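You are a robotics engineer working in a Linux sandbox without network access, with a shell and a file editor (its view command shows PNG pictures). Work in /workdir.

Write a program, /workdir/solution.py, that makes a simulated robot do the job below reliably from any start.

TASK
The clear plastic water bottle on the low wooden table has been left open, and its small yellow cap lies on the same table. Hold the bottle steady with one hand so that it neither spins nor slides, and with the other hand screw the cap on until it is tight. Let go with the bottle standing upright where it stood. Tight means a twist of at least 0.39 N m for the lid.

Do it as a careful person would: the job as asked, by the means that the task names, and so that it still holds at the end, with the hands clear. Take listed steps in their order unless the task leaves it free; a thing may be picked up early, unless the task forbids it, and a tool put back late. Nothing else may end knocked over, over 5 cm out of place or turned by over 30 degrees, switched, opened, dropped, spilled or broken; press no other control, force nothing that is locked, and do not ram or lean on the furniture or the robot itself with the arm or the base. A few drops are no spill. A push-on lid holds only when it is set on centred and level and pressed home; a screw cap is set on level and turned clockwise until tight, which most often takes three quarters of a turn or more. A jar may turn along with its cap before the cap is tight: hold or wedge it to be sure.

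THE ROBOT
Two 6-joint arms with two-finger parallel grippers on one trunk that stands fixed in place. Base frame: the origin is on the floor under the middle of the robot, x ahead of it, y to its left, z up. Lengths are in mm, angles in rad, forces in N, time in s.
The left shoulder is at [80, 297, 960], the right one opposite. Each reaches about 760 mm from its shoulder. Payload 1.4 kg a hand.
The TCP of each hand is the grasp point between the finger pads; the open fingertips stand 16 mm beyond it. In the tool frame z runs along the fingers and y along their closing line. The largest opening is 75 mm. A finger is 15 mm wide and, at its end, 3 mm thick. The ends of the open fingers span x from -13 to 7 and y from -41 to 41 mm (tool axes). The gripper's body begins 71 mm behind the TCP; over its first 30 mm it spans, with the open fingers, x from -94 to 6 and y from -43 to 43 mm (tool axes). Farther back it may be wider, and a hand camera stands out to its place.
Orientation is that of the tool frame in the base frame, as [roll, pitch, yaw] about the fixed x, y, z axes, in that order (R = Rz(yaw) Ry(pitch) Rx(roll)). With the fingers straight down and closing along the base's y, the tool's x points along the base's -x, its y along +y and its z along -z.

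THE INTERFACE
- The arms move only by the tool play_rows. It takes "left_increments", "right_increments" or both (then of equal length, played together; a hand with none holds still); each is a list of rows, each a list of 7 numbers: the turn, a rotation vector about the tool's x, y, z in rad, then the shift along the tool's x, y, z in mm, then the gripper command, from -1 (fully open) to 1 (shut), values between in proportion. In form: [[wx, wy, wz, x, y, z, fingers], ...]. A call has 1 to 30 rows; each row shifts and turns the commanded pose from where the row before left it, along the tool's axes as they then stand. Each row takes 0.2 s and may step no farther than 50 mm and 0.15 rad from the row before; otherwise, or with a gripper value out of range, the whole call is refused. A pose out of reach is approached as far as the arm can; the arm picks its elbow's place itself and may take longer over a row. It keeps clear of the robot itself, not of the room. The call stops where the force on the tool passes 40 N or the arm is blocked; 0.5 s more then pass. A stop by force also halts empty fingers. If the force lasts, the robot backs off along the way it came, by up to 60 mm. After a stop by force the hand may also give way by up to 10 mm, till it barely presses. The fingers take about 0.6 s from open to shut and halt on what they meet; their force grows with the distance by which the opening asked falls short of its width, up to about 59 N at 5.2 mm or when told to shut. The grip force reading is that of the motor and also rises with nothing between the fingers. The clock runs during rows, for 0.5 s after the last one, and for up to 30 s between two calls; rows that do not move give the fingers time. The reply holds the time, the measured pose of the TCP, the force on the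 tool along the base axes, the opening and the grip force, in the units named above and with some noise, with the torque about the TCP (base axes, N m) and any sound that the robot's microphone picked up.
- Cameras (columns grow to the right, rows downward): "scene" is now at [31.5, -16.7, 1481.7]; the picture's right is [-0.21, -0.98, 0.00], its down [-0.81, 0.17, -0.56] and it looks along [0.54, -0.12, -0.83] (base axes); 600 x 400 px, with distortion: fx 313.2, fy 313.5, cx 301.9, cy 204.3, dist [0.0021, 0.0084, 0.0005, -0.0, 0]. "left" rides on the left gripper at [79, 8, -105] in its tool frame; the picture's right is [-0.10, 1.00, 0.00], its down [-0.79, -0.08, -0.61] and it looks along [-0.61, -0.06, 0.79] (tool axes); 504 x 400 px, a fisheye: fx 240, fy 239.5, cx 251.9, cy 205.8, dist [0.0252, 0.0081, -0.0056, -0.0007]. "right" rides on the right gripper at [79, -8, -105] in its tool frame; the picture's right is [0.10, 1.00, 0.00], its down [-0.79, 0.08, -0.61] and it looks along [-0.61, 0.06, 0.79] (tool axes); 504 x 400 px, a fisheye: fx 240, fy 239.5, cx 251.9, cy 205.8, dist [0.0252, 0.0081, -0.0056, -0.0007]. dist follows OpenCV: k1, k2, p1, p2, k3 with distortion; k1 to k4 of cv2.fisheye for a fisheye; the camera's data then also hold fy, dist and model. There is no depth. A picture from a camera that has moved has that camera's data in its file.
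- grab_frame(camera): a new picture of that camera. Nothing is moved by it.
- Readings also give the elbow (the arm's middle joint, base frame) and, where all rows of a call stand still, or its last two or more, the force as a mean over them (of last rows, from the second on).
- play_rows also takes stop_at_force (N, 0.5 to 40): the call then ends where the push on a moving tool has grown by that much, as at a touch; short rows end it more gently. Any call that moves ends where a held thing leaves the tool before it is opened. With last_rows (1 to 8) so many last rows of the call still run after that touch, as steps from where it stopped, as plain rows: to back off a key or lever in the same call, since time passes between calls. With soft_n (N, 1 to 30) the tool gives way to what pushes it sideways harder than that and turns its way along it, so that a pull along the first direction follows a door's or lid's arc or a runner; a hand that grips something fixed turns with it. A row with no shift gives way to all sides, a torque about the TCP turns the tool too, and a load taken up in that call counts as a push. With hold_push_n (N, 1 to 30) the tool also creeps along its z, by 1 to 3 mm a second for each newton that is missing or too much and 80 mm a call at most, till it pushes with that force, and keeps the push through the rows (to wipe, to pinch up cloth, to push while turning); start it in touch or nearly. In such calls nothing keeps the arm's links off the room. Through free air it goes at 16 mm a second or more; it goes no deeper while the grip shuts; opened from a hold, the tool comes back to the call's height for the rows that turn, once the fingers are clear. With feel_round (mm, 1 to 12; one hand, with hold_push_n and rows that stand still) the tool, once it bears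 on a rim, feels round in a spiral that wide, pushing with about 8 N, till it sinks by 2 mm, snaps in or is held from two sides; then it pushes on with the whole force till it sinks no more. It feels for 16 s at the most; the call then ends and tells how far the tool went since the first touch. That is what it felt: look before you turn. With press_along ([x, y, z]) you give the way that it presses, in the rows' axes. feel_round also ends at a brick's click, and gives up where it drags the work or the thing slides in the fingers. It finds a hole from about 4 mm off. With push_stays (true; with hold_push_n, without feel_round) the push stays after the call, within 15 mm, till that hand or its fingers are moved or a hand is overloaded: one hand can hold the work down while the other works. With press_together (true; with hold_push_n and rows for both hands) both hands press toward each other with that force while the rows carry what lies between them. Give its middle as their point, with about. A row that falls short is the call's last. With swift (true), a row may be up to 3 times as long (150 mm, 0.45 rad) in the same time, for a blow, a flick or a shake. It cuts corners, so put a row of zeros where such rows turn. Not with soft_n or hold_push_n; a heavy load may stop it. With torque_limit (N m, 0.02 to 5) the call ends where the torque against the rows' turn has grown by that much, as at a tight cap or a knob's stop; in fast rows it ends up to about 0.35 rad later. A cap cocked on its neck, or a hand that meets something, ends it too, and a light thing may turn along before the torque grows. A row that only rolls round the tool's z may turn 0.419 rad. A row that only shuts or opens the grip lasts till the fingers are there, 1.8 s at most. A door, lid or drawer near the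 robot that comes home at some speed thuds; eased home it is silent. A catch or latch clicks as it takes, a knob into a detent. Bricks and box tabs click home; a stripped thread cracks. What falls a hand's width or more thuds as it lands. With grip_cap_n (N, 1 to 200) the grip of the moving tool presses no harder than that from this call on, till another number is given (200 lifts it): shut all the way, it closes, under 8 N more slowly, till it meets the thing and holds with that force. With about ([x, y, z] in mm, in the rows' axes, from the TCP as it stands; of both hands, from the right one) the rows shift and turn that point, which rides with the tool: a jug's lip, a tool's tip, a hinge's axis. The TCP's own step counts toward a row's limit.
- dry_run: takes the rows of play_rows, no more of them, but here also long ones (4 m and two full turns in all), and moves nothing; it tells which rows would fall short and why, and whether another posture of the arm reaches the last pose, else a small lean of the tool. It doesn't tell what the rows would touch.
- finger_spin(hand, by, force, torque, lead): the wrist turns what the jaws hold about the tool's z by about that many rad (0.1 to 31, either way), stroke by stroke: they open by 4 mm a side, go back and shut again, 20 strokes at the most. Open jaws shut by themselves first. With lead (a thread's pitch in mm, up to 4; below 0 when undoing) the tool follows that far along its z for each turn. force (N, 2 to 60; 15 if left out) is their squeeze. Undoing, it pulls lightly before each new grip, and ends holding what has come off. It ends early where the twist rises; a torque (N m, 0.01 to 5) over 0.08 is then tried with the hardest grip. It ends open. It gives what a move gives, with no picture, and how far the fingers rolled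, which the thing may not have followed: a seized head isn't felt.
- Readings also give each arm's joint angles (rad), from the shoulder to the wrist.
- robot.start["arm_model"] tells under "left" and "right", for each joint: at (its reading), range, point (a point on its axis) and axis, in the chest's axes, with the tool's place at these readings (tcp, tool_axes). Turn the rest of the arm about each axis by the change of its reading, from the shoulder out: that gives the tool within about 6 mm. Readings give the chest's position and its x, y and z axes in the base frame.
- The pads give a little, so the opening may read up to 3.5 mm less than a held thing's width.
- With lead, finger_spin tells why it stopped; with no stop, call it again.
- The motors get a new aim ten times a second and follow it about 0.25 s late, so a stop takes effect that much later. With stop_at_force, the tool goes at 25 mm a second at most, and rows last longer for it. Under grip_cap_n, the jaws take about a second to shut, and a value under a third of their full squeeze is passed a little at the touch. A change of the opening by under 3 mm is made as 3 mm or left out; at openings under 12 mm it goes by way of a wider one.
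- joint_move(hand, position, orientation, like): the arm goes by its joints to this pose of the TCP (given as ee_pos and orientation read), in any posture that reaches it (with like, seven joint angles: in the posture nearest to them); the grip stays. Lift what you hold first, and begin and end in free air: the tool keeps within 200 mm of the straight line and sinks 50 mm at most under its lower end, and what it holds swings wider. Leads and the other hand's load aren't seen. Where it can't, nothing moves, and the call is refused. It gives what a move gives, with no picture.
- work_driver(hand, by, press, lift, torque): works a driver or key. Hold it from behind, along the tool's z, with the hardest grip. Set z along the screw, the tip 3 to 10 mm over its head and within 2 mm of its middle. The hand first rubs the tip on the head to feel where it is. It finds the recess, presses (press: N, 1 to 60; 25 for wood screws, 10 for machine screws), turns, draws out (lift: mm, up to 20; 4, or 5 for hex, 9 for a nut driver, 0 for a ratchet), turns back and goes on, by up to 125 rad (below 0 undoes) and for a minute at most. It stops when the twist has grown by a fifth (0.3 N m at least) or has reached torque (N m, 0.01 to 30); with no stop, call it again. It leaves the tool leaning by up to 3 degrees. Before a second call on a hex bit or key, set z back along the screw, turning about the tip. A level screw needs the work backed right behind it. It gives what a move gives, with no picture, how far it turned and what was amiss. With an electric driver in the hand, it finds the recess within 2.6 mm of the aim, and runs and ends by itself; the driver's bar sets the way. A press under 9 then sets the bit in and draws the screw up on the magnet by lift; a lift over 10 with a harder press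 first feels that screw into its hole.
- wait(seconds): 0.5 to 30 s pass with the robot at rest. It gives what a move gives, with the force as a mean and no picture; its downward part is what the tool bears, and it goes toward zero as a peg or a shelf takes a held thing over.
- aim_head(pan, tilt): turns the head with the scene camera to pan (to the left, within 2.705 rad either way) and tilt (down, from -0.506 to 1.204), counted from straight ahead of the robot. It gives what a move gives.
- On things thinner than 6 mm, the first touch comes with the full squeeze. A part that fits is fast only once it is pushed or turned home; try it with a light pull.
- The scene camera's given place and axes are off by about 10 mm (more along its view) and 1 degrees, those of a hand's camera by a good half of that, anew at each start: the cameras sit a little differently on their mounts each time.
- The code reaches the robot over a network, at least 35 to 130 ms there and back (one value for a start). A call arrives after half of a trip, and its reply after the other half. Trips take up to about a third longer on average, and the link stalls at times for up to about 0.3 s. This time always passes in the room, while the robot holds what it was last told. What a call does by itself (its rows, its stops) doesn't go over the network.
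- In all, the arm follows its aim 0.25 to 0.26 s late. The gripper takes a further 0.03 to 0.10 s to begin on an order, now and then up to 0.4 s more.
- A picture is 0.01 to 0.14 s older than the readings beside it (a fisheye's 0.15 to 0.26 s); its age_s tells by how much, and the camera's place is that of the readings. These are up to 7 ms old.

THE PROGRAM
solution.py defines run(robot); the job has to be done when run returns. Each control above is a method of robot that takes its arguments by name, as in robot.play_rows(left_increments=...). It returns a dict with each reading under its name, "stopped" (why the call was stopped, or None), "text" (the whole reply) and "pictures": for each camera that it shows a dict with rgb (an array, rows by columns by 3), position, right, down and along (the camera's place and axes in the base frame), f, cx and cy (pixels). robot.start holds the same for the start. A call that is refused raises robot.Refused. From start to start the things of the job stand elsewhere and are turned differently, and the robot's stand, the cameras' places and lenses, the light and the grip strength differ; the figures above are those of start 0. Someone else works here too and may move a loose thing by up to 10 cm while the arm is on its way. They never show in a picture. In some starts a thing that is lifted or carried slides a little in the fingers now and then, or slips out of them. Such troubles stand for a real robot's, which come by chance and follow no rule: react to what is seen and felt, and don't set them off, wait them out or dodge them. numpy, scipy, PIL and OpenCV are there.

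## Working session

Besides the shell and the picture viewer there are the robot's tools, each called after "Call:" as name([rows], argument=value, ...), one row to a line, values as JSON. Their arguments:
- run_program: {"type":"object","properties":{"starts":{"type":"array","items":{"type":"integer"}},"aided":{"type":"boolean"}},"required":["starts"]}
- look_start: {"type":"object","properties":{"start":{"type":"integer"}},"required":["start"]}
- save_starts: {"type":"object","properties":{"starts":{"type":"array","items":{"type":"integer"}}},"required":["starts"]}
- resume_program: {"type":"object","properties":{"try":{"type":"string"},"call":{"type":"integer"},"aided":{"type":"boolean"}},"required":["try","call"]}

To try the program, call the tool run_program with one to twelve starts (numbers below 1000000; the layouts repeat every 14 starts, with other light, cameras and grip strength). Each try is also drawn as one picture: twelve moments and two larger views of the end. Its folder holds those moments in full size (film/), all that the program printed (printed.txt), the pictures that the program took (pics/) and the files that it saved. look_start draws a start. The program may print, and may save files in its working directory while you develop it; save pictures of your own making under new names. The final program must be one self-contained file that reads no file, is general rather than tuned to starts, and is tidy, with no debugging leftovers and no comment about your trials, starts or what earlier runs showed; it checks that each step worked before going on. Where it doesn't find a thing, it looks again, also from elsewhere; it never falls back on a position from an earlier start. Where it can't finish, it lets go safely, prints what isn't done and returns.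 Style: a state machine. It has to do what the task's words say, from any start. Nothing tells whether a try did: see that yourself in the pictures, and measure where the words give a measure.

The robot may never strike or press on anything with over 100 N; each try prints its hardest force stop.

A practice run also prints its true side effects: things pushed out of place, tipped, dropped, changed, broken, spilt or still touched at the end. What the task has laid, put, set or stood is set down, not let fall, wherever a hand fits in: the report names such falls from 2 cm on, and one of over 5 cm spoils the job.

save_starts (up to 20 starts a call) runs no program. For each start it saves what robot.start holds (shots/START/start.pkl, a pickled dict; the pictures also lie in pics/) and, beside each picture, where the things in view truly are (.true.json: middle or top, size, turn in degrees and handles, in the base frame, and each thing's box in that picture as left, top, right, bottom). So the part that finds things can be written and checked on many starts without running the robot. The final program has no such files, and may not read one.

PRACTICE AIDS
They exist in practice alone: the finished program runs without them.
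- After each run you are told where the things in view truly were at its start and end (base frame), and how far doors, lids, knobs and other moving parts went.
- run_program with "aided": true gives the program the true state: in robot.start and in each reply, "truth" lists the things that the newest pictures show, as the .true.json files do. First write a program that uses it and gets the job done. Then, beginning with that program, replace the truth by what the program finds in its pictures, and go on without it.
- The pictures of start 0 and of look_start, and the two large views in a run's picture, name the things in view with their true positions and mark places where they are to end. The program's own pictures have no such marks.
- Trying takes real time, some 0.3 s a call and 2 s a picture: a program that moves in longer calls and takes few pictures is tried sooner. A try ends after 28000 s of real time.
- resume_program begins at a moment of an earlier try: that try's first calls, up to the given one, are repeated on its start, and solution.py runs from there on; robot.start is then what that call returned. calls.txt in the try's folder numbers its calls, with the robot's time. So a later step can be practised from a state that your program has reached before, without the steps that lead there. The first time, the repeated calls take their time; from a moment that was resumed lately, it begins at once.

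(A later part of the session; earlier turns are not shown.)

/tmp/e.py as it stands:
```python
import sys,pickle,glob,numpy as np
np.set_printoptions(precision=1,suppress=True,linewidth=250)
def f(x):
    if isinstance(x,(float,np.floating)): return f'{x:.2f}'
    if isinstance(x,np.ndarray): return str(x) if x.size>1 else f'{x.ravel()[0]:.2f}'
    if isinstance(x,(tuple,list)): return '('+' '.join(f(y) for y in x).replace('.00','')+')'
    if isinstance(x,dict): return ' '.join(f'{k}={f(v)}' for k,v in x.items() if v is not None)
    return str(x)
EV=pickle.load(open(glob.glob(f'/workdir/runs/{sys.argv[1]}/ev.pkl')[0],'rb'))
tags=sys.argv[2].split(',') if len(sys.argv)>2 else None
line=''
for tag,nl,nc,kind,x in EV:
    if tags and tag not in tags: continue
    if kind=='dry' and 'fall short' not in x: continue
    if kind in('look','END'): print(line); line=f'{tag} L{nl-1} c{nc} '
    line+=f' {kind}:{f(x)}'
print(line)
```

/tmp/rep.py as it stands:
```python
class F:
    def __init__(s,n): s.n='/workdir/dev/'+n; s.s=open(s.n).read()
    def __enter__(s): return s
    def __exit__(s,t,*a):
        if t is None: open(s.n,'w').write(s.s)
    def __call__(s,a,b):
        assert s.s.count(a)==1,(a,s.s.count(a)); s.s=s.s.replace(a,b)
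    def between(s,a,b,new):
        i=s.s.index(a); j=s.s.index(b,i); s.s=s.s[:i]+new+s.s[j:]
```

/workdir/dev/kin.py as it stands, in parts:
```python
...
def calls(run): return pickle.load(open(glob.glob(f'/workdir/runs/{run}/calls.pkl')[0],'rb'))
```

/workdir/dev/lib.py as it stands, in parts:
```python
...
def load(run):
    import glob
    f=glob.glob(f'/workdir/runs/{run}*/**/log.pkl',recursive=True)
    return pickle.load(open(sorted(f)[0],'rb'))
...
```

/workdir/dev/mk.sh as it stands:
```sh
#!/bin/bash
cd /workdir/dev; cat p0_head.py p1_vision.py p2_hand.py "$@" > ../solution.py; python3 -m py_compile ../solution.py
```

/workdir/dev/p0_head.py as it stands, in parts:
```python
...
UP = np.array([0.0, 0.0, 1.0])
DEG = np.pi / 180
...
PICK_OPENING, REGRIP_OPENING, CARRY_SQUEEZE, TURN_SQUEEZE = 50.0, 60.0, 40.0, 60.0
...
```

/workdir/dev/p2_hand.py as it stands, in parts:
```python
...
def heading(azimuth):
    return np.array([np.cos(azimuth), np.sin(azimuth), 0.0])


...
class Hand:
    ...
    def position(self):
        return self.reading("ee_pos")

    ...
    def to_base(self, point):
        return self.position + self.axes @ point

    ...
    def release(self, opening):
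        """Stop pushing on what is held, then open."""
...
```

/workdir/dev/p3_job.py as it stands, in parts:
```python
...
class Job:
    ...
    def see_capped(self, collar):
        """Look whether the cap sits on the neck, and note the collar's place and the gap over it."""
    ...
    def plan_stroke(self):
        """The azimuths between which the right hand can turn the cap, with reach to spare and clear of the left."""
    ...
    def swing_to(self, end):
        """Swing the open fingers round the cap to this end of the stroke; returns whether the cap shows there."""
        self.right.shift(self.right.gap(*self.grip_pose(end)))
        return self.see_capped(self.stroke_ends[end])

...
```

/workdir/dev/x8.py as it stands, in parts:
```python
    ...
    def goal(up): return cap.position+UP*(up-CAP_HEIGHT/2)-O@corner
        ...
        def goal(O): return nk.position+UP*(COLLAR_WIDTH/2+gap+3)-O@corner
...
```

Call:
run_program(starts=[4212,4213,4200,4201,4207,4208,4209,4203], aided=true)

```text
start 4212: the program ran to its end; ended at 139 s after 122 calls; force stops 0; side effects: none; picture: runs/023_start4212/film.png
truly, at the start (base frame, mm): water bottle middle [447.0, 155.0, 556.0], turned -126.0 degrees
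truly, at the end (base frame, mm): water bottle middle [446.0, 154.0, 556.0], turned -126.0 degrees; lid middle [438.0, 151.0, 663.0], turned -143.0 degrees; storage bin lid middle [722.0, -35.0, 645.0], turned 180.0 degrees; paper bundle middle [724.0, 88.0, 566.0], turned -88.0 degrees; paper bundle middle [721.0, 88.0, 546.0], turned -90.0 degrees; paper bundle middle [720.0, 86.0, 525.0], turned -90.0 degrees; paper bundle middle [725.0, 89.0, 506.0], turned -90.0 degrees
truly, parts that move: printer front door turns from 0 (shut) to 88 (open) degrees: -0 at the start, -0 to -0 on the way, -0 at the end; printer paper tray slides from 0 (shut) to 290 (open) mm: 0 at the start, 0 to 0 on the way, 0 at the end
FAULT ('drop_aim',)
Not done, the cap is not known to be tight on the standing bottle: the cap is nowhere on the table.
.. aim_cap check_neck locate_cap locate_cap stand_down

start 4213: the program ran to its end; ended at 176 s after 145 calls; force stops 0; side effects: none; picture: runs/023_start4213/film.png
truly, at the start (base frame, mm): water bottle middle [450.0, 70.0, 556.0], turned 69.0 degrees; lid middle [440.0, -120.0, 456.0], turned 180.0 degrees; storage bin lid middle [722.0, -85.0, 645.0], turned 180.0 degrees
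truly, at the end (base frame, mm): water bottle middle [453.0, 67.0, 556.0], turned 68.0 degrees; lid middle [453.0, 67.0, 660.0], turned -66.0 degrees; storage bin lid middle [722.0, -85.0, 645.0], turned 180.0 degrees; paper bundle middle [724.0, 38.0, 566.0], turned -88.0 degrees; paper bundle middle [721.0, 38.0, 546.0], turned -90.0 degrees; paper bundle middle [720.0, 36.0, 525.0], turned -90.0 degrees; paper bundle middle [725.0, 39.0, 506.0], turned -90.0 degrees; paper bundle middle [722.0, 39.0, 485.0], turned -90.0 degrees; storage bin middle [722.0, -85.0, 550.0], turned 180.0 degrees; paper bundle middle [723.0, 37.0, 463.0], turned -89.0 degrees; paper bundle middle [723.0, -207.0, 564.0], turned -88.0 degrees
FAULT ('drop_aim',)
Done: the cap is tight, at about 0.59 N m, and the bottle stands free.
.. aim_cap check_neck regrip T T T T turn_cap check_home let_go

start 4200: the program ran to its end; ended at 125 s after 122 calls; force stops 0; side effects: water bottle/cap on the floor; water bottle/cap was dropped, not set down; picture: runs/023_start4200/film.png
truly, at the start (base frame, mm): water bottle middle [477.0, 97.0, 556.0], turned -153.0 degrees; lid middle [490.0, -70.0, 456.0], turned 180.0 degrees; storage bin lid middle [772.0, -35.0, 645.0], turned 180.0 degrees; printer front door middle [461.0, -505.0, 598.0], turned to -0.0 degrees (shut 0.0, open 88.0)
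truly, at the end (base frame, mm): water bottle middle [477.0, 97.0, 556.0], turned -152.0 degrees; storage bin lid middle [772.0, -35.0, 645.0], turned 180.0 degrees; paper bundle middle [774.0, 88.0, 566.0], turned -88.0 degrees; paper bundle middle [771.0, 88.0, 546.0], turned -90.0 degrees; paper bundle middle [770.0, 86.0, 525.0], turned -90.0 degrees
truly, parts that move: printer front door turns from 0 (shut) to 88 (open) degrees: -0 at the start, -0 to -0 on the way, -0 at the end; printer paper tray slides from 0 (shut) to 290 (open) mm: 0 at the start, 0 to 0 on the way, 0 at the end
FAULT ('drop_set',)
Not done, the cap is not known to be tight on the standing bottle: the cap is nowhere on the table.
.. S check_neck locate_cap locate_cap stand_down

start 4201: the program ran to its end; ended at 559 s after 373 calls; force stops 0; side effects: none; picture: runs/023_start4201/film.png
truly, at the start (base frame, mm): water bottle middle [430.0, 140.0, 556.0], turned 116.0 degrees; lid middle [440.0, -20.0, 456.0], turned -180.0 degrees; storage bin lid middle [722.0, 15.0, 645.0], turned -180.0 degrees; paper bundle middle [723.0, -105.0, 540.0], turned -89.0 degrees; printer front door middle [411.0, -455.0, 598.0], turned to -0.0 degrees (shut 0.0, open 88.0); paper bundle middle [720.0, -106.0, 515.0], turned -91.0 degrees; storage bin middle [722.0, 15.0, 550.0], turned -180.0 degrees
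truly, at the end (base frame, mm): water bottle middle [436.0, 142.0, 556.0], turned 117.0 degrees; lid middle [386.0, 83.0, 456.0], turned 70.0 degrees; storage bin lid middle [722.0, 15.0, 645.0], turned -180.0 degrees; paper bundle middle [724.0, 138.0, 566.0], turned -88.0 degrees; paper bundle middle [721.0, 138.0, 546.0], turned -90.0 degrees; paper bundle middle [720.0, 137.0, 525.0], turned -90.0 degrees; paper bundle middle [725.0, 139.0, 506.0], turned -90.0 degrees; paper bundle middle [722.0, 139.0, 485.0], turned -90.0 degrees; paper bundle middle [723.0, 138.0, 463.0], turned -89.0 degrees
truly, parts that move: printer front door turns from 0 (shut) to 88 (open) degrees: -0 at the start, -0 to -0 on the way, -0 at the end
FAULT ('drop_set',)
Not done, the cap is not known to be tight on the standing bottle: the step 'set_on' kept going wrong.
.. S check_neck locate_cap take_cap find_neck S S S S S S put_cap_back locate_cap take_cap find_neck S S S S S aim_cap stand_down

start 4207: the program ran to its end; ended at 132 s after 117 calls; force stops 0; side effects: water bottle/cap on the floor; picture: runs/023_start4207/film.png
truly, at the start (base frame, mm): water bottle middle [451.0, 23.0, 556.0], turned 87.0 degrees; storage bin lid middle [722.0, -85.0, 645.0], turned 180.0 degrees; paper bundle middle [724.0, 38.0, 566.0], turned -88.0 degrees; lid middle [440.0, -120.0, 456.0], turned 180.0 degrees; paper bundle middle [721.0, 38.0, 546.0], turned -90.0 degrees
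truly, at the end (base frame, mm): water bottle middle [453.0, 23.0, 556.0], turned 88.0 degrees; paper bundle middle [724.0, 38.0, 566.0], turned -88.0 degrees; storage bin lid middle [722.0, -85.0, 645.0], turned 180.0 degrees; paper bundle middle [721.0, 38.0, 546.0], turned -90.0 degrees; paper bundle middle [720.0, 36.0, 525.0], turned -90.0 degrees; paper bundle middle [725.0, 39.0, 506.0], turned -90.0 degrees; paper bundle middle [722.0, 39.0, 485.0], turned -90.0 degrees; paper bundle middle [723.0, 37.0, 463.0], turned -89.0 degrees
truly, parts that move: printer front door turns from 0 (shut) to 88 (open) degrees: -0 at the start, -0 to -0 on the way, -0 at the end; printer paper tray slides from 0 (shut) to 290 (open) mm: 0 at the start, 0 to 0 on the way, 0 at the end
FAULT ('drop_set',)
Not done, the cap is not known to be tight on the standing bottle: the cap is nowhere on the table.
.. S check_neck locate_cap locate_cap stand_down

start 4208: the program ran to its end; ended at 111 s after 106 calls; force stops 0; side effects: water bottle/cap on the floor; picture: runs/023_start4208/film.png
truly, at the start (base frame, mm): water bottle middle [457.0, 117.0, 556.0], turned -154.0 degrees; lid middle [440.0, -70.0, 456.0], turned 180.0 degrees; storage bin lid middle [722.0, -35.0, 645.0], turned 180.0 degrees; printer front door middle [411.0, -505.0, 598.0], turned to -0.0 degrees (shut 0.0, open 88.0)
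truly, at the end (base frame, mm): water bottle middle [457.0, 116.0, 556.0], turned -153.0 degrees; storage bin lid middle [722.0, -35.0, 645.0], turned 180.0 degrees; paper bundle middle [724.0, 88.0, 566.0], turned -88.0 degrees; paper bundle middle [721.0, 88.0, 546.0], turned -90.0 degrees; paper bundle middle [720.0, 86.0, 525.0], turned -90.0 degrees; paper bundle middle [725.0, 89.0, 506.0], turned -90.0 degrees; paper bundle middle [722.0, 89.0, 485.0], turned -90.0 degrees
truly, parts that move: printer front door turns from 0 (shut) to 88 (open) degrees: -0 at the start, -0 to -0 on the way, -0 at the end; printer paper tray slides from 0 (shut) to 290 (open) mm: 0 at the start, 0 to 0 on the way, 0 at the end
FAULT ('drop_neck', 0.85)
Not done, the cap is not known to be tight on the standing bottle: the cap is nowhere on the table.
.. check_neck locate_cap locate_cap stand_down

start 4209: the program ran to its end; ended at 92 s after 80 calls; force stops 0; side effects: water bottle/cap on the floor; picture: runs/023_start4209/film.png
truly, at the start (base frame, mm): water bottle middle [483.0, 121.0, 556.0], turned 49.0 degrees; lid middle [490.0, -120.0, 456.0], turned 180.0 degrees
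truly, at the end (base frame, mm): water bottle middle [484.0, 121.0, 556.0], turned 49.0 degrees; storage bin lid middle [772.0, -85.0, 645.0], turned 180.0 degrees; paper bundle middle [773.0, -207.0, 564.0], turned -88.0 degrees; printer front door middle [461.0, -555.0, 598.0], turned to -0.0 degrees (shut 0.0, open 88.0); printed page middle [625.0, -555.0, 655.0], its own corners [[485.0, -447.0, 655.0], [485.0, -663.0, 655.0], [764.0, -663.0, 655.0], [764.0, -447.0, 655.0]], 100% lying open; paper bundle middle [773.0, -205.0, 540.0], turned -89.0 degrees; paper bundle middle [770.0, -206.0, 515.0], turned -91.0 degrees; paper bundle middle [775.0, -205.0, 490.0], turned -89.0 degrees; storage bin middle [772.0, -85.0, 550.0], turned 180.0 degrees; laser printer middle [647.0, -555.0, 570.0], turned -90.0 degrees; paper bundle middle [772.0, -204.0, 465.0], turned -89.0 degrees; printer paper tray middle [551.0, -555.0, 476.0], slid to 0.0 (shut 0.0, open 290.0); paper bundle middle [774.0, 38.0, 566.0], turned -88.0 degrees
truly, parts that move: printer front door turns from 0 (shut) to 88 (open) degrees: -0 at the start, -0 to -0 on the way, -0 at the end; printer paper tray slides from 0 (shut) to 290 (open) mm: 0 at the start, 0 to 0 on the way, 0 at the end
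FAULT ('drop_neck', 1.0)
Not done, the cap is not known to be tight on the standing bottle: there is no room for the hand round the cap.
.. check_neck locate_cap take_cap locate_cap take_cap stand_down

start 4203: the program ran to its end; ended at 111 s after 105 calls; force stops 0; side effects: water bottle/cap on the floor; water bottle/cap was dropped, not set down; picture: runs/023_start4203/film.png
truly, at the start (base frame, mm): water bottle middle [491.0, 176.0, 556.0], turned 158.0 degrees; lid middle [490.0, -70.0, 456.0], turned 180.0 degrees; storage bin lid middle [772.0, -35.0, 645.0], turned 180.0 degrees; paper bundle middle [773.0, -157.0, 564.0], turned -88.0 degrees; printer front door middle [461.0, -505.0, 598.0], turned to -0.0 degrees (shut 0.0, open 88.0)
truly, at the end (base frame, mm): water bottle middle [493.0, 175.0, 556.0], turned 158.0 degrees; storage bin lid middle [772.0, -35.0, 645.0], turned 180.0 degrees; printer front door middle [461.0, -505.0, 598.0], turned to -0.0 degrees (shut 0.0, open 88.0); printed page middle [625.0, -505.0, 655.0], its own corners [[485.0, -397.0, 655.0], [485.0, -613.0, 655.0], [764.0, -613.0, 655.0], [764.0, -397.0, 655.0]], 100% lying open; paper bundle middle [770.0, -156.0, 515.0], turned -91.0 degrees; storage bin middle [772.0, -35.0, 550.0], turned 180.0 degrees; paper bundle middle [775.0, -155.0, 490.0], turned -89.0 degrees; paper bundle middle [774.0, 88.0, 566.0], turned -88.0 degrees; paper bundle middle [771.0, 88.0, 546.0], turned -90.0 degrees; paper bundle middle [772.0, -154.0, 465.0], turned -89.0 degrees
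truly, parts that move: printer front door turns from 0 (shut) to 88 (open) degrees: -0 at the start, -0 to -0 on the way, -0 at the end; printer paper tray slides from 0 (shut) to 290 (open) mm: 0 at the start, 0 to 0 on the way, 0 at the end
FAULT ('drop_set',)
Not done, the cap is not known to be tight on the standing bottle: the cap is nowhere on the table.
.. S check_neck locate_cap locate_cap stand_down
```

```bash
cd /workdir; python3 /tmp/e.py 023_start4212 check_neck | cut -c1-400; python3 /tmp/e.py 023_start4201 check_neck,locate_cap | cut -c1-300;python3 /tmp/e.py 023_start4209 check_neck,locate_cap | cut -c1-300; cat > /tmp/w.py <<'E'
import sys,pickle,numpy as np,cv2
ims=[]
for a in sys.argv[1:]:
    run,i=a.split(':'); l=pickle.load(open(f'/workdir/runs/{run}/log.pkl','rb'))[int(i)]; ims.append(l['view']['rgb'])
while len(ims)%2: ims.append(ims[0]*0)
cv2.imwrite('/tmp/a.png',np.vstack([np.hstack(ims[i:i+2]) for i in range(0,len(ims),2)])[...,::-1])
E
```

```text
check_neck L13 c56  look:(right [442.9 160.4 698.1] water bottle=((445 153 557) -126 0) lid=((438 151 663) -144 44)) seek:([441.4 160.3 658.3] 0.65) gap_over_collar:0.00
check_neck L14 c57  look:(right [442.9 160.4 698.1] water bottle=((445 153 557) -126 0) lid=((438 151 663) -144 44)) seek:([441.5 160.4 658.3] 0.69) gap_over_collar:0.00
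check_neck L14 c57  END:held=[ 1.8 -0.  14.8] tilt=45.00 turned=0 twist=0.00 neck=[447.7 164.9 654.5]
 miss:[-0.9  1.3 -0.5]
locate_cap L7 c25  look:(right [415.  -36.5 737.4] water bottle=((431 140 557) 116 0) lid=((440 -20 456) -180 0)) find_cap:[438.5 -22.3 463.3] update:(True [443.  -20.2 448.6])
locate_cap L7 c25  END:turned=0 twist=0.00
check_neck L15 c59  look:(right [431.  136.2 682.2] water bottle=((431 140 557) 116 0) lid=((388 86 456) 69 180)) seek:([446.5 150.9 639.2] 0.50) gap_over_collar:inf
check_neck L16 c60  look:(right [431.  136.2 682.2] water bottle=((431 140 557) 116 0) lid=((388 86 456) 69 180)) seek:([440.4 141.8 644.4] 0.46) gap_over_collar:inf
check_neck L16 c60  END:held=[ 8.9 -0.  11.3] tilt=45.00 turned=0 twist=0.00 neck=[436.  141.  646.4] miss:[ 0.3 -0.8 -1.1] miss:[ 1.2 -2.5  1.4]
locate_cap L17 c64  look:(right [417.9 -36.5 739.2] water bottle=((431 140 557) 116 0) lid=((388 86 456) 69 180)) find_cap:[394.4 100.7 414.3] update:(True [389.8  88.3 444. ])
locate_cap L17 c64  END:held=[ 8.9 -0.  11.3] tilt=45.00 turned=0 twist=0.00 neck=[436.  141.  646.4] miss:[-1.  -1.8  3.2] miss:[-1.6 -1.9  2.4]
locate_cap L41 c187  look:(right [363.5  73.3 740.4] water bottle=((436 143 556) 117 0) lid=((386 83 456) 69 180)) find_cap:[418.7  93.  358.2] update:(True [393.7  82.8 442.1])
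locate_cap L41 c187  END:held=[ 6.3 -0.  12.5] tilt=38.40 turned=0 twist=0.00 neck=[440.4 144.3 647.1]
 miss:[ 0.9  1.7 -0.2]
locate_cap L7 c21  look:(right [ 459.  -127.8  737. ] water bottle=((484 121 557) 49 0) lid=((490 -120 456) 180 0)) find_cap:[ 497.3 -113.1  442.2] update:(True [ 491.1 -115.7  460.6])
locate_cap L7 c21  END:turned=0 twist=0.00
check_neck L11 c41  look:(right [475.9 116.2 723. ] water bottle=((484 121 557) 49 0)) seek:([477.9 130.5 656.4] 0.48) gap_over_collar:inf
check_neck L12 c42  look:(right [475.9 116.2 723. ] water bottle=((484 121 557) 49 0)) seek:([493.8 147.3 652.3] 0.65) gap_over_collar:inf
check_neck L12 c42  END:held=[ 2.9  0.  13.6] tilt=45.00 turned=0 twist=0.00 neck=[480.1 121.6 652.2] miss:[-0.5 -1.2  0.5]
locate_cap L13 c45  look:(right [ 461.2 -124.3  737.7] water bottle=((484 121 556) 49 0)) find_cap:None miss:[-2.9 -0.6 -1.4]
locate_cap L14 c47  look:(right [ 485.3 -235.6  735.9] water bottle=((484 121 556) 49 0)) find_cap:[585.6 511.5 180.4] update:(True [502.8 174.6 458.1])
locate_cap L14 c47  END:held=[ 2.9  0.  13.6] tilt=45.00 turned=0 twist=0.00 neck=[480.1 121.6 652.2] dry:right hand would fall short: row 1 (row 1: the arm can't take that pose from this posture; short by 109.0 mm and 0.0 rad; no clear posture reaches the last pose from here; it does with the tool 
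locate_cap L15 c53  look:(right [ 489.9 -235.2  738.4] water bottle=((484 121 556) 49 0)) find_cap:[581.7 520.1 177.8] update:(True [501.8 178.8 458.1])
locate_cap L15 c53  END:held=[ 2.9  0.  13.6] tilt=45.00 turned=0 twist=0.00 neck=[480.1 121.6 652.2]
```

```bash
cd /workdir; grep -il "crack\|strip" runs/*/printed.txt runs/*/calls.txt | head; python3 - <<'E'
import pickle,glob,numpy as np
np.set_printoptions(precision=2,suppress=True,linewidth=200)
for f in sorted(glob.glob('/workdir/runs/0[12]*/ev.pkl')):
    n=f.split('/')[-2]
    if n<'018' or n[:3]=='019': continue
    EV=pickle.load(open(f,'rb'))
    if not any(t=='let_go' for t,*_ in EV): continue
    tq=np.array([x for t,nl,nc,k,x in EV if k=='tq'],float)
    looks=[(tag,x[2]) for tag,nl,nc,k,x in EV if k=='look']
    rel=[(x['lid'][1]-x['water bottle'][1]) for t,x in looks if t in('set_on','regrip','check_home','let_go') and 'lid' in x and 'water bottle' in x and x['lid'][0][2]<665]
    u=rel[0]-np.degrees(np.unwrap(np.radians(rel)))
    b=np.median(tq[:7,1:],0)
    print(n,'turn',np.unique(np.round(u))[-3:],'base',b,'R',tq[-4:,1]-b[0],'L',-(tq[-4:,2]-b[1]),'az',tq[-4:,0])
E
```

```text
018_start101 turn [229. 261. 266.] base [ 0.11 -0.03] R [0.02 0.48 0.56 0.68] L [-0.    0.4   0.48  0.56] az [43. 28. 57. 54.]
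018_start1010 turn [220. 221. 265.] base [0.12 0.06] R [ 0.   -0.05  0.23  0.56] L [0.06 0.07 0.17 0.7 ] az [29. 62. 44. 31.]
018_start202 turn [206. 261. 262.] base [ 0.11 -0.02] R [0.01 0.   0.44 0.62] L [0.07 0.05 0.41 0.52] az [61. 44. 28. 23.]
018_start303 turn [169. 219. 261.] base [0.11 0.04] R [-0.05  0.02  0.27  0.62] L [0.17 0.15 0.23 0.56] az [29. 63. 46. 34.]
018_start404 turn [222. 254. 260.] base [0.1  0.03] R [0.01 0.01 0.36 0.61] L [-0.    0.02  0.29  0.5 ] az [44. 62. 45. 74.]
018_start505 turn [186. 240. 266.] base [ 0.13 -0.01] R [-0.01  0.37  0.58  0.59] L [-0.05  0.31  0.52  0.61] az [26. 64. 56. 53.]
018_start606 turn [148. 207. 263.] base [0.12 0.02] R [0.02 0.5  0.56 0.7 ] L [0.04 0.46 0.53 0.62] az [46. 28. 25. 21.]
018_start707 turn [149. 211. 261.] base [0.09 0.01] R [-0.04  0.19  0.58  0.64] L [-0.06  0.1   0.5   0.59] az [62. 44. 30. 26.]
018_start808 turn [261. 264. 265.] base [0.1 0. ] R [0.47 0.49 0.47 0.61] L [0.42 0.49 0.53 0.66] az [28. 23. 77. 74.]
018_start909 turn [189. 243. 262.] base [0.13 0.01] R [0.01 0.03 0.42 0.59] L [0.03 0.05 0.42 0.54] az [25. 24. 64. 58.]
020_start2005 turn [222. 260. 266.] base [ 0.09 -0.07] R [0.53 0.57 0.61 0.77] L [0.46 0.4  0.46 0.55] az [29. 64. 61. 58.]
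020_start2007 turn [209. 260. 261.] base [0.12 0.03] R [0.   0.29 0.52 0.63] L [0.01 0.34 0.57 0.66] az [50. 36. 29. 26.]
020_start2011 turn [171. 218. 261.] base [0.12 0.07] R [0.01 0.34 0.54 0.6 ] L [0.08 0.35 0.45 0.55] az [55. 43. 37. 35.]
020_start2016 turn [245. 246. 263.] base [0.13 0.  ] R [0.16 0.33 0.52 0.63] L [0.21 0.35 0.55 0.65] az [25. 71. 64. 60.]
020_start3015 turn [208. 209. 263.] base [ 0.14 -0.01] R [0.01 0.25 0.36 0.63] L [-0.03  0.23  0.3   0.59] az [50. 36. 28. 22.]
020_start3022 turn [254. 255. 262.] base [0.12 0.01] R [0.01 0.36 0.44 0.59] L [0.08 0.46 0.38 0.6 ] az [63. 47. 76. 71.]
021_start4200 turn [192. 247. 262.] base [ 0.11 -0.02] R [0.19 0.43 0.55 0.63] L [0.19 0.33 0.51 0.6 ] az [25. 71. 65. 62.]
021_start4201 turn [167. 217. 262.] base [0.11 0.01] R [0.35 0.59 0.57 0.66] L [0.39 0.51 0.52 0.66] az [40. 37. 35. 33.]
021_start4205 turn [149. 210. 246.] base [ 0.11 -0.01] R [0.   0.39 0.53 0.64] L [0.07 0.33 0.52 0.56] az [65. 51. 44. 40.]
021_start4207 turn [150. 210. 263.] base [ 0.11 -0.05] R [0.   0.36 0.52 0.61] L [-0.08  0.23  0.52  0.55] az [50. 36. 30. 26.]
021_start4208 turn [221. 261. 262.] base [0.1  0.03] R [-0.01  0.21  0.5   0.56] L [0.03 0.18 0.54 0.59] az [63. 47. 40. 38.]
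021_start4209 turn [167. 217. 258.] base [0.11 0.06] R [-0.02  0.23  0.42  0.56] L [0.02 0.22 0.43 0.6 ] az [64. 47. 39. 36.]
021_start4210 turn [205. 261. 264.] base [0.09 0.01] R [0.34 0.55 0.48 0.55] L [0.36 0.53 0.45 0.58] az [29. 23. 78. 75.]
021_start4213 turn [242. 262. 263.] base [0.1  0.02] R [0.07 0.37 0.59 0.64] L [-0.01  0.33  0.51  0.61] az [25. 68. 60. 57.]
022_start4200 turn [190. 244. 261.] base [ 0.09 -0.01] R [0.01 0.05 0.38 0.58] L [-0.    0.08  0.3   0.55] az [38. 24. 67. 60.]
022_start4201 turn [192. 236. 264.] base [0.12 0.  ] R [0.25 0.56 0.48 0.66] L [0.26 0.49 0.53 0.59] az [66. 58. 55. 51.]
022_start4206 turn [147. 207. 262.] base [ 0.09 -0.03] R [0.29 0.45 0.53 0.55] L [0.2  0.38 0.44 0.58] az [36. 29. 26. 22.]
022_start4207 turn [147. 208. 260.] base [ 0.1  -0.03] R [-0.04  0.33  0.52  0.61] L [-0.09  0.17  0.53  0.5 ] az [50. 36. 29. 26.]
022_start4209 turn [171. 222. 259.] base [0.13 0.04] R [-0.02  0.    0.    0.52] L [ 0.06 -0.01  0.04  0.63] az [29. 64. 47. 32.]
023_start4213 turn [223. 261. 262.] base [0.09 0.05] R [0.01 0.17 0.53 0.57] L [0.04 0.17 0.48 0.6 ] az [66. 53. 40. 37.]
```

```bash
cd /workdir; python3 /tmp/s.py 022 2>&1| cut -c1-200;  python3 /tmp/s.py 018 | cut -c1-200; python3 /tmp/e.py 022_start4209 turn_cap,check_home,let_go | tail -6| cut -c1-400; python3 - <<'E'
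import pickle,glob,numpy as np
np.set_printoptions(precision=1,suppress=True,linewidth=200)
for f in sorted(glob.glob('/workdir/runs/0[12]*/calls.pkl')):
    n=f.split('/')[-2]
    if n<'018': continue
    st,C=pickle.load(open(f,'rb'))
    x=[(c[3]['left_grip_force'],c[3]['left_width'],c[3]['right_grip_force'],c[3]['right_width']) for c in C if c[0]=='turn_cap']
    if x: print(n[:13],np.array(x[-1]),end=' | ')
E
```

```text
022_start4200 regrip[3. 2.]2 let_go[ 4. -2.]1 tilt2 CAPMOVED turned261 tw0.57 gap[5.9, 3.2] stroke[80. 25.] dheld[-1.5, 0.0, 0.6] settle>3:[] heard: thud
022_start4201 take_c[3. 1.]0 find_n[5. 5.]1 regrip[5. 2.]1 tilt1 CAPMOVED turned264 tw0.62 gap[5.5, 2.6] stroke[80. 35.] dheld[-0.1, -0.0, -0.6] settle>3:[3.3] heard: thud
022_start4206 regrip[3. 0.]1 tilt2 CAPMOVED turned262 tw0.56 gap[5.5, 2.6] stroke[80. 20.] dheld[-1.0, 0.0, -1.0] settle>3:[] 
022_start4207 find_n[3. 0.]0 tilt1 CAPMOVED turned260 tw0.55 gap[5.5, 3.2] stroke[80. 20.] dheld[0.2, 0.0, 0.1] settle>3:[] heard: thud
022_start4208 tilt0 tw0.0 gap[] strokeNone settle>3:[] heard: thud, thud right hand out of reach, approached as far as the arm can: r
022_start4209 regrip[2. 3.]0 check_[-1.  4.]-9 let_go[ 1. -2.]-9 tilt4 CAPMOVED turned259 tw0.57 gap[5.1, 2.5] stroke[80. 30.] dheld[-0.5, 0.0, 0.1] settle>3:[] heard: thud
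022_start4212 tilt0 CAPMOVED tw0.0 gap[] stroke[80. 45.] dheld[0.0, 0.0, 0.0] settle>3:[3.3] 
022_start4213 tilt0 CAPMOVED tw0.0 gap[] stroke[80. 25.] dheld[0.0, 0.0, 0.0] settle>3:[3.4] 
018_start101 regrip[ 2. -2.]-1 regrip[ 2. -5.]-1 let_go[ 2. -2.]0 tilt2 turned266 tw0.62 gap[5.9, 2.9] stroke[60. 25.] dheld[-1.1, 0.0, -1.1] settle>3:[10.0, 8.4] 
018_start1010 regrip[2. 2.]0 regrip[5. 3.]0 let_go[5. 0.]0 tilt2 turned265 tw0.63 gap[5.9, 3.2] stroke[80. 30.] dheld[-1.0, -0.0, -1.0] settle>3:[] 
018_start202 regrip[3. 0.]0 tilt1 turned261 tw0.57 gap[5.8, 3.0] stroke[80. 20.] dheld[-0.6, -0.0, -0.6] settle>3:[] 
018_start303 regrip[3. 2.]0 check_[3. 5.]-1 let_go[ 4. -1.]-1 tilt3 turned261 tw0.59 gap[5.5, 3.0] stroke[80. 30.] dheld[-1.1, -0.0, -1.1] settle>3:[3.4] 
018_start404 regrip[1. 3.]1 let_go[ 2. -1.]2 tilt2 turned260 tw0.55 gap[5.7, 2.4] stroke[80. 45.] dheld[-1.9, -0.0, -1.9] settle>3:[] 
018_start505 regrip[-1. -3.]0 let_go[-6. -3.]-2 tilt1 turned266 tw0.6 gap[6.0, 3.1] stroke[80. 25.] dheld[-0.7, -0.0, -0.7] settle>3:[4.6] 
018_start606 set_on[-2. -2.]0 let_go[-3. -3.]3 tilt2 turned263 tw0.66 gap[6.0, 3.5] stroke[80. 20.] dheld[-0.8, 0.0, -0.8] settle>3:[] 
018_start707 let_go[ 2. -2.]-1 tilt1 turned261 tw0.61 gap[5.8, 3.0] stroke[80. 20.] dheld[-1.4, -0.0, -1.4] settle>3:[] right hand out of reach, approached as far as the arm can: r
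018_start808 regrip[0. 3.]0 tilt1 turned265 tw0.64 gap[5.7, 2.6] stroke[80. 20.] dheld[-0.7, 0.0, -0.7] settle>3:[] 
018_start909 regrip[2. 2.]0 let_go[ 2. -1.]0 tilt2 turned262 tw0.56 gap[5.4, 2.9] stroke[80. 25.] dheld[-1.5, 0.0, -1.5] settle>3:[3.9] 
turn_cap L27 c121  END:held=[ 1.5 -0.  13. ] tilt=45.00 turned=224 twist=0.02 stroke=[80. 30.] neck=[484.2 135.2 662.6] miss:[-0.5  2.6  2.5] tq:(64 0.13 0.05) tq:(47 0.13 0) tq:(32 0.65 -0.59)
turn_cap L29 c133  END:held=[ 4.3 -0.  13.7] tilt=45.00 turned=273 twist=0.57 stroke=[80. 30.] neck=[484.2 135.2 662.6]
check_home L30 c136  look:(right [471.9 143.3 685.8] water bottle=((482 125 558) 40 4) lid=((480 132 661) -38 4)) seek:([481.7 149.3 662.1] 0.77) update:(True [479.3 147.3 662.9]) gap_over_collar:2.48
check_home L30 c136  END:held=[ 4.3 -0.  13.7] tilt=45.00 turned=273 twist=0.57 stroke=[80. 30.] neck=[479.3 147.3 662.9] miss:[-2.9 -1.5 -6.1] miss:[-3.1  0.1 -2.3] miss:[-1.9 -1.4  0.7]
let_go L31 c142  look:(right [473.1 140.4 715.3] water bottle=((484 119 556) 40 0) lid=((484 119 660) -38 0)) seek:([495.4 149.5 650.7] 0.79) update:(True [490.  143.7 655.4]) gap_over_collar:3.22 miss:[-2.6 -3.5 -7. ]
let_go L31 c143  END:held=[ 4.3 -0.  13.7] tilt=45.00 turned=273 twist=0.57 stroke=[80. 30.] neck=[490.  143.7 655.4]
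018_start101 [53.5 61.5 54.1 30.4] | 018_start1010 [49.3 61.9 50.  30.4] | 018_start202 [58.6 62.8 58.8 30.1] | 018_start303 [53.7 63.2 54.1 30.4] | 018_start404 [50.3 63.2 50.2 30.2] | 018_start505 [57.  63.5 56.9 30.4] | 018_start606 [57.8 62.9 57.7 30.1] | 018_start707 [52.8 63.2 53.3 30.4] | 018_start808 [54.  62.7 53.6 30.5] | 018_start909 [53.9 61.6 54.8 30.4] | 019_start2001 [54.8 61.4 55.  30.4] | 019_start2003 [57.1 63.1 57.3 30.4] | 019_start2005 [54.3 61.2 54.3 30.4] | 019_start2007 [52.3 62.4 53.  30.3] | 019_start2009 [52.8 63.  52.7 30.4] | 019_start2011 [53.  63.2 53.3 30.4] | 019_start2014 [50.2 63.2 49.8 30.4] | 019_start2016 [58.8 62.9 59.2 30.5] | 019_start2018 [48.8 62.  49.8 30.4] | 019_start2020 [57.3 63.  58.  30.2] | 020_start2005 [53.2 61.2 53.6 30.4] | 020_start2007 [52.9 62.6 53.3 30.3] | 020_start2011 [53.6 63.2 53.9 30.4] | 020_start2016 [58.9 63.2 59.1 30.5] | 020_start3015 [52.4 62.3 52.9 30.2] | 020_start3022 [50.3 63.2 49.9 30.4] | 021_start4200 [58.8 63.  59.2 30.4] | 021_start4201 [56.9 63.1 57.1 30.4] | 021_start4204 [58.1 62.9 57.1 30.2] | 021_start4205 [50.9 62.4 53.2 30.2] | 021_start4207 [53.4 63.1 52.9 30.2] | 021_start4208 [56.7 62.7 59.2 30.4] | 021_start4209 [53.9 63.1 54.3 30.4] | 021_start4210 [53.7 62.8 54.6 30.1] | 021_start4213 [54.4 61.4 54.9 30.4] | 022_start4200 [58.2 63.  59.3 30.4] | 022_start4201 [56.7 63.1 57.2 30.3] | 022_start4206 [58.5 63.  59.  30.4] | 022_start4207 [52.9 63.2 53.1 30.6] | 022_start4209 [49.2 61.6 53.9 30.3] | 023_start4213 [53.9 61.5 54.1 30.3] | 
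```

```bash
cd /workdir; python3 - <<'E'
import pickle,glob,numpy as np
np.set_printoptions(precision=1,suppress=True,linewidth=220)
for n in ('022_start4209','021_start4209','019_start2018','018_start1010','020_start2005','021_start4213'):
    st,C=pickle.load(open(f'/workdir/runs/{n}/calls.pkl','rb'))
    last=None; s=n
    for i,c in enumerate(C):
        r=c[3]; x=(r['left_width'],r['left_grip_force'])
        if last is None or abs(x[0]-last[0])>.45 or abs(x[1]-last[1])>2.5: s+=f" {c[0][:6]}{i}:{x[0]}/{x[1]}"; last=x
    print(s)
st,C=pickle.load(open(f'/workdir/runs/022_start4209/calls.pkl','rb'))
for c in C[125:138]:
    r=c[3]; print(c[0],c[1],np.array(r['left_ee_pos']),np.degrees(r['left_orientation']),np.array(r['left_force']),r['left_wrist_torque'],r['left_width'],np.array(r['right_force']),r['right_wrist_torque'])
E
grep -h "truly, at the" -r runs/019*/printed.txt | head -2; ls runs/022_start4209/film
```

```text
022_start4209 survey0:75.0/0.1 hold_b18:63.3/54.3 turn_c131:62.4/53.2 turn_c132:61.6/49.2 let_go138:74.5/0.1
021_start4209 survey0:75.0/0.1 hold_b19:63.1/53.8 let_go127:75.0/0.0
019_start2018 survey0:74.9/0.0 hold_b16:62.0/50.1 let_go105:74.9/0.1
018_start1010 survey0:74.9/0.0 hold_b17:62.1/50.3 let_go114:74.9/0.1
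020_start2005 survey0:74.9/0.1 hold_b20:61.6/53.7 let_go166:74.9/0.1
021_start4213 survey0:75.0/0.1 hold_b22:61.6/54.5 let_go128:75.0/0.0
regrip wait [479.9 123.8 525.2] [175.7  66.8 108.8] [0.1 1.3 1.4] [0.05, 0.14, 0.0] 63.1 [-3.6 -2.   2.6] [0.02, -0.02, -0.07]
regrip play_rows [479.9 123.7 525.1] [175.7  66.8 108.8] [0.4 1.3 1.4] [0.09, 0.12, -0.02] 63.1 [ 0.7  0.  -0.7] [0.07, 0.08, -0.01]
regrip play_rows [479.9 123.7 525.1] [175.6  66.8 108.8] [0.2 0.9 1.5] [0.09, 0.16, -0.02] 63.1 [ 1.6  0.6 -3.8] [0.07, 0.0, 0.02]
regrip play_rows [479.9 123.6 525.1] [175.6  66.8 108.7] [0.7 1.7 2.2] [0.1, 0.14, -0.02] 63.1 [-3.5 -3.2  1.7] [0.06, -0.02, -0.02]
regrip play_rows [480.1 123.7 525.1] [175.9  66.8 109.1] [0.7 0.7 0.9] [-0.18, 0.05, 0.03] 63.1 [-3.1 -2.8  1.8] [0.19, 0.0, -0.01]
turn_cap play_rows [480.2 123.9 525.1] [176.1  66.8 109.4] [0.  1.3 1.4] [-0.14, 0.21, 0.05] 63.1 [ 4.7  2.5 -2.1] [0.12, 0.24, 0.13]
turn_cap play_rows [479.6 123.9 524.9] [176.6  66.8 109.7] [-1.7  2.1  2.9] [0.04, 0.11, 0.0] 62.4 [ 3.5  3.6 -0.8] [-0.01, 0.17, 0.13]
turn_cap play_rows [478.4 122.5 525.4] [176.9  67.  109.6] [0.5 0.9 1.5] [-0.35, 0.21, -0.59] 61.6 [-4.6 -5.5  4. ] [0.22, -0.08, 0.65]
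check_home play_rows [478.4 122.5 525.4] [176.8  67.  109.5] [0.3 1.9 2.8] [-0.42, -0.02, -0.22] 61.6 [ 0.1 -0.4  0.2] [0.18, -0.01, 0.2]
check_home play_rows [478.4 122.5 525.4] [176.8  67.  109.4] [-1.   1.9  2.9] [0.16, 0.15, -0.05] 61.6 [-0.4 -0.1  0.6] [-0.01, 0.01, 0.01]
check_home wait [478.4 122.4 525.4] [176.8  67.  109.4] [-0.8  1.1  1.9] [0.12, 0.15, -0.03] 61.6 [-0.5  0.   0.5] [-0.02, 0.03, 0.03]
let_go play_rows [478.5 122.4 525.4] [176.8  67.  109.4] [-0.3  1.7  2.1] [0.16, 0.12, -0.06] 61.6 [ 2.8  4.9 -5.8] [-0.04, -0.01, -0.08]
let_go play_rows [478.7 122.9 525.6] [176.8  67.1 109.5] [0.2 0.4 1. ] [0.13, 0.11, -0.02] 61.6 [-0.1  0.6 -2.6] [0.02, -0.03, -0.09]
00_0s.png
01_19s.png
02_36s.png
03_54s.png
04_72s.png
05_89s.png
06_102s.png
07_121s.png
08_144s.png
09_173s.png
10_203s.png
11_236s.png
```

```bash
cd /workdir; python3 /tmp/e.py 022_start4209 set_on,regrip,turn_cap | sed 's/END:held/held/; s/tilt=45.00//; s/stroke=.*neck=\[[^]]*\]//' | cut -c1-330
```

```text
 settle:0.48 off:[-3.8 -1.1 21.9] off:[-2.5  2.1 20.1] off:[-1.5 -0.4 17.4] off:[-1.4  0.1 13.9] off:[-1.   0.3 13.7]
set_on L19 c74  look:(right [478.4 129.2 686.8] water bottle=((484 120 557) 49 0) lid=((484 120 663) -130 1)) seek_collar:([484.1 135.6 661.6] 0.93) gap_over_collar:5.09
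set_on L19 c74  held=[ 2.4  0.  12.5]  turned=0 twist=0.00  miss:[-1.6  1.8  1.1] tq:(40 0.14 -0.05) tq:(30 0.17 -0.10)
turn_cap L19 c76  held=[ 2.4  0.  12.5]  turned=18 twist=0.02 
regrip L20 c79  look:(right [476.8 134.4 687.4] water bottle=((485 121 557) 49 0) lid=((484 122 663) -148 0)) seek:([487.  140.3 661.1] 0.92) update:(True [483.9 138.2 662.1]) gap_over_collar:5.01 miss:[ 0.1  1.1 -0.2]
regrip L21 c81  look:(right [482.9 129.  687.6] water bottle=((485 121 557) 49 0) lid=((484 122 663) -148 0)) seek:([484.  140.8 658.1] 0.88) update:(True [483.5 136.2 659.6]) gap_over_collar:4.74 settle:0.44
regrip L21 c84  held=[ 4.1 -0.  13.1]  turned=18 twist=0.02  miss:[0.  1.8 1.5] tq:(64 0.08 0.06) tq:(46 0.13 0.09) tq:(29 0.11 0.05)
turn_cap L21 c87  held=[ 4.1 -0.  13.1]  turned=70 twist=-0.01 
regrip L22 c90  look:(right [475.6 139.9 685.3] water bottle=((485 124 557) 49 2) lid=((484 127 663) 161 2)) seek:([486.5 145.3 661.5] 0.96) update:(True [483.4 142.8 662.5]) gap_over_collar:4.75 miss:[0.1 2.1 0.5]
regrip L23 c92  look:(right [482.1 131.3 684.5] water bottle=((485 123 557) 49 2) lid=((484 126 663) 161 2)) seek:([483.9 145.3 659.2] 0.90) update:(True [483.2 138.9 660.7]) gap_over_collar:4.09 settle:0.77
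regrip L23 c95  held=[ 3. -0. 14.]  turned=70 twist=-0.01  miss:[0.  1.4 1.3] tq:(64 0.10 0.04) tq:(46 0.14 0.04) tq:(29 0.17 -0.11)
turn_cap L23 c98  held=[ 3. -0. 14.]  turned=122 twist=0.10 
regrip L24 c101  look:(right [474.  141.  685.8] water bottle=((485 124 557) 49 2) lid=((485 128 662) 110 2)) seek:([486.7 145.9 661.8] 1) update:(True [484.  144.1 662.6]) gap_over_collar:4.31 miss:[-1.   1.9 -0. ]
regrip L25 c103  look:(right [480.9 133.6 684.7] water bottle=((485 124 557) 49 2) lid=((484 127 662) 110 2)) seek:([484.  147.  658.9] 0.94) update:(True [483.3 141.  660.4]) gap_over_collar:3.71 settle:1.30
regrip L25 c106  held=[ 2.3 -0.  14.2]  turned=122 twist=0.10  miss:[-0.4  1.4  0.2] tq:(68 0.07 0.09) tq:(55 0.13 -0.06) tq:(42 0.09 -0.02) tq:(30 0.09 -0.08)
turn_cap L25 c110  held=[ 2.3 -0.  14.2]  turned=173 twist=0.04 
regrip L26 c113  look:(right [473.  138.9 683.5] water bottle=((485 124 557) 48 2) lid=((484 128 662) 58 2)) seek:([485.7 146.2 662.1] 1) update:(True [484.2 145.1 662.6]) gap_over_collar:3.67 miss:[-0.8  1.4  0.4]
regrip L27 c115  look:(right [481.2 135.5 684.4] water bottle=((485 124 557) 48 2) lid=((484 128 662) 58 2)) seek:([483.5 149.1 658.9] 0.92) update:(True [482.9 143.2 660.4]) gap_over_collar:2.97 settle:1.80
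regrip L27 c118  held=[ 1.5 -0.  13. ]  turned=173 twist=0.04  miss:[0.4 2.6 1.4] tq:(63 0.17 0) tq:(46 0.10 0.03) tq:(29 0.11 -0.02)
turn_cap L27 c121  held=[ 1.5 -0.  13. ]  turned=224 twist=0.02 
regrip L28 c124  look:(right [473.6 139.9 681.7] water bottle=((485 124 557) 48 2) lid=((483 128 661) 7 2)) seek:([485.5 146.6 662. ] 0.94) update:(True [484.3 145.7 662.4]) gap_over_collar:2.93 miss:[-0.5  2.   1.5]
regrip L29 c126  look:(right [481.1 138.1 684.7] water bottle=((485 124 557) 48 2) lid=((483 128 661) 7 2)) seek:([481.2 139.4 662.3] 0.81) update:(True [481.7 142.4 661.4]) gap_over_collar:2.10 settle:0.74
regrip L29 c130  held=[ 4.3 -0.  13.7]  turned=224 twist=0.02  miss:[-0.5  2.6  2.5] tq:(64 0.13 0.05) tq:(47 0.13 0) tq:(32 0.65 -0.59)
turn_cap L29 c133  held=[ 4.3 -0.  13.7]  turned=273 twist=0.57 
```

```bash
cd /workdir; cat > /tmp/d.py <<'E'
import pickle,glob,sys,numpy as np
np.set_printoptions(precision=0,suppress=True,linewidth=220)
for f in sorted(sum((glob.glob(f'/workdir/runs/{a}*/ev.pkl') for a in sys.argv[1:]),[])):
    EV=pickle.load(open(f,'rb')); n=f.split('/')[-2]
    if not any(t=='let_go' for t,*_ in EV): continue
    looks=[(tag,x[2]) for tag,nl,nc,k,x in EV if k=='look']
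    b0=[np.array(x['water bottle'][0][:2]) for t,x in looks if 'water bottle' in x][0]
    out=[];prev=None
    for t,x in looks:
        if t in('set_on','regrip','check_home','let_go') and 'lid' in x and x['lid'][0][2]<665:
            if prev is None or abs(x['lid'][1]-prev)>3 or t=='let_go': out.append('%d,%d'%tuple(np.array(x['lid'][0][:2])-b0))
            prev=x['lid'][1]
    print(n[:3],n[9:],'L%d'%(int(n[9:])%14),' '.join(out))
E
python3 /tmp/d.py 018 020 021 022 023; grep -n "stroke_goal\|drift" -A1 dev/p3_job_v2.bak | head -40
```

```text
018 101 L3 2,-1 2,-3 2,-4 2,-5 2,-7 2,-7 2,-7 2,-7 1,-6 2,-5 2,-2
018 1010 L2 2,0 1,0 2,5 4,6 5,6 5,6 4,6 5,0
018 202 L6 2,-1 2,-1 2,-1 3,0 4,0 2,3 2,-1
018 303 L9 2,0 2,0 3,4 3,5 4,7 4,8 3,11 4,-1
018 404 L12 -2,-1 0,2 0,3 1,4 1,6 1,6 2,7 2,7 0,5 2,-1
018 505 L1 0,0 -1,-2 0,-3 0,-5 0,-5 -1,-5 -1,-3 -6,-3
018 606 L4 -2,-2 -2,-1 0,3 -1,3 -1,3 -2,4 -3,-3
018 707 L7 2,0 2,0 2,0 2,0 2,0 0,2 2,-2
018 808 L10 -2,-2 -2,-1 -1,1 0,2 0,2 0,4 -2,3 0,1
018 909 L13 1,-2 -1,-2 0,3 2,5 2,5 2,5 -1,5 2,-1
020 2005 L3 0,0 1,-1 2,-3 2,-4 2,-5 3,-6 3,-6 3,-6 4,-6 -2,5
020 2007 L5 1,-1 1,0 2,3 3,4 3,4 2,7 3,0
020 2011 L9 3,0 3,2 3,5 4,7 4,8 3,7 1,9 5,-2
020 2016 L0 0,-1 2,1 3,5 4,6 4,6 4,5 1,7 3,-1
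020 3015 L5 1,0 2,0 4,5 5,6 5,6 4,7 4,-1
020 3022 L12 -3,-2 -2,2 -2,6 -2,6 -2,6 -2,6 -2,5 -2,5 -5,4 -1,-3
021 4200 L0 1,-2 2,0 2,4 3,5 3,5 2,4 -1,4 2,-2
021 4201 L1 3,-1 2,-1 3,-1 3,-2 3,-3 3,-4 1,-2 0,0
021 4205 L5 0,-1 2,0 2,4 3,1 3,4 3,5 3,5 3,5 3,7 4,0
021 4207 L7 3,0 3,0 4,3 4,3 4,2 4,5 4,0
021 4208 L8 -1,-2 -1,-2 0,-1 1,0 0,-2 1,-1 -2,0 -1,-3
021 4209 L9 2,-1 2,0 3,5 3,6 3,5 2,5 -1,8 4,-3
021 4210 L10 0,-1 0,-1 -1,-1 -1,-1 -1,-2 -1,0 1,-1
021 4213 L13 1,-1 0,-1 0,-1 0,0 1,1 2,2 -1,4 1,-3
022 4200 L0 1,-1 2,0 3,6 3,6 4,6 4,6 2,5 4,-2
022 4201 L1 4,3 5,3 5,2 5,0 4,1 5,1 5,2 4,3 5,2
022 4206 L6 2,-1 2,0 3,0 2,-1 3,1 3,5 3,-1
022 4207 L7 3,0 3,0 4,1 3,0 3,0 2,4 3,-1
022 4209 L9 1,-1 1,1 1,6 2,7 1,7 0,7 -3,11 1,-2
023 4213 L13 1,0 1,1 2,4 2,5 2,5 0,8 3,-3
26:        self.stroke_goal = None  # where the collar was seen at the first stroke's end
27-        self.torques, self.twist, self.gap = [], 0.0, np.inf
--
207:            self.pick_path, self.stroke_goal, self.torques, self.twist = None, None, [], 0.0
208-            return self.turn_cap
--
217:        if self.stroke_goal is None:
218:            drift = (self.neck.position - hand.to_base(self.held)) * [1, 1, 0]
219-        else:
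220:            drift = self.stroke_goal - self.stroke_ends[0].position - 3 * UP
221-        while left_over > 0.5 * DEG:
--
224:            hand.follow(self.arc(-piece, drift * piece / sweep), afresh, torque_limit=TWIST_LIMIT)
225-            left_over -= piece
--
241:            if self.stroke_goal is None:
242:                self.stroke_goal = last.position
243-        axes = pointing(self.stroke[0], CAP_TILT)
```

```bash
cd /workdir/dev; python3 - <<'E'
import sys; sys.path.insert(0,'/tmp')
from rep import F
with F('p1_vision.py') as r:
    r("    return centre if match > 0.6 else None","    return centre if match > 0.6 and np.linalg.norm(centre - best) < 150 else None")
with F('p3_job.py') as r:
    r('''        self.stroke_goal = None  # where the collar was seen at the first stroke's end
''','''        self.upright = None  # how far aside the collar lay in those two views after the first stroke
        self.drag = self.stroke_shift = None  # how far a stroke pulls the neck along, and the shift against that
''')
    r('''        goal = hand.to_base(self.held) - 2 * UP
        if self.stroke_goal is None:
            goal[:2] = self.neck.position[:2]
        else:
            goal[:2] += np.clip(self.stroke_goal - self.stroke_ends[0].position, -10, 10)[:2]
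''','''        goal = hand.to_base(self.held) + self.stroke_shift - 2 * UP
''')
    r('''        hand, last = self.right, self.stroke_ends[1]
        hand.release(REGRIP_OPENING)
        seen = hand.azimuth < np.mean(self.stroke) and self.see_capped(last)
        if seen and self.stroke_goal is None:
            self.stroke_goal = last.position
        if not self.swing_to(0) and not seen:
            return self.locate_cap
''','''        self.right.release(REGRIP_OPENING)
        seen = [self.right.azimuth < self.stroke[1] + 5 * DEG and self.see_capped(self.stroke_ends[1]),
                self.swing_to(0)]
        if not any(seen):
            return self.locate_cap
        self.stroke_shift = self.steer() if all(seen) else -self.drag
''')
    r('''        self.stroke, self.stroke_goal = self.plan_stroke(), None
''','''        self.stroke, self.upright, self.drag = self.plan_stroke(), None, np.zeros(3)
        self.stroke_shift = (self.neck.position - self.right.to_base(self.held)) * [1, 1, 0]
''')
    r('''    def arc(self, angle, shift):''','''    def steer(self):
        """The shift that brings the neck back upright. Strokes drag it, since the readings err with posture."""
        asides = np.cross(UP, [heading(azimuth) for azimuth in self.stroke])
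        seen = np.sum(asides * [end.position for end in self.stroke_ends], axis=1)
        if self.upright is None:
            self.upright = seen
        off = np.linalg.pinv(asides) @ (seen - self.upright)
        self.drag = np.clip(self.drag + 0.4 * off, -6, 6)
        return np.clip(-self.drag - 0.8 * off, -8, 8)

    def arc(self, angle, shift):''')
with F('p0_head.py') as r:
    r("FINGER_SAMPLES = (10, 1, 2, 2, 10)\n\n\n","FINGER_SAMPLES = (10, 1, 2, 2, 10)\n")
E
./mk.sh p3_job.py dbg.py
```

```text
(no output)
```

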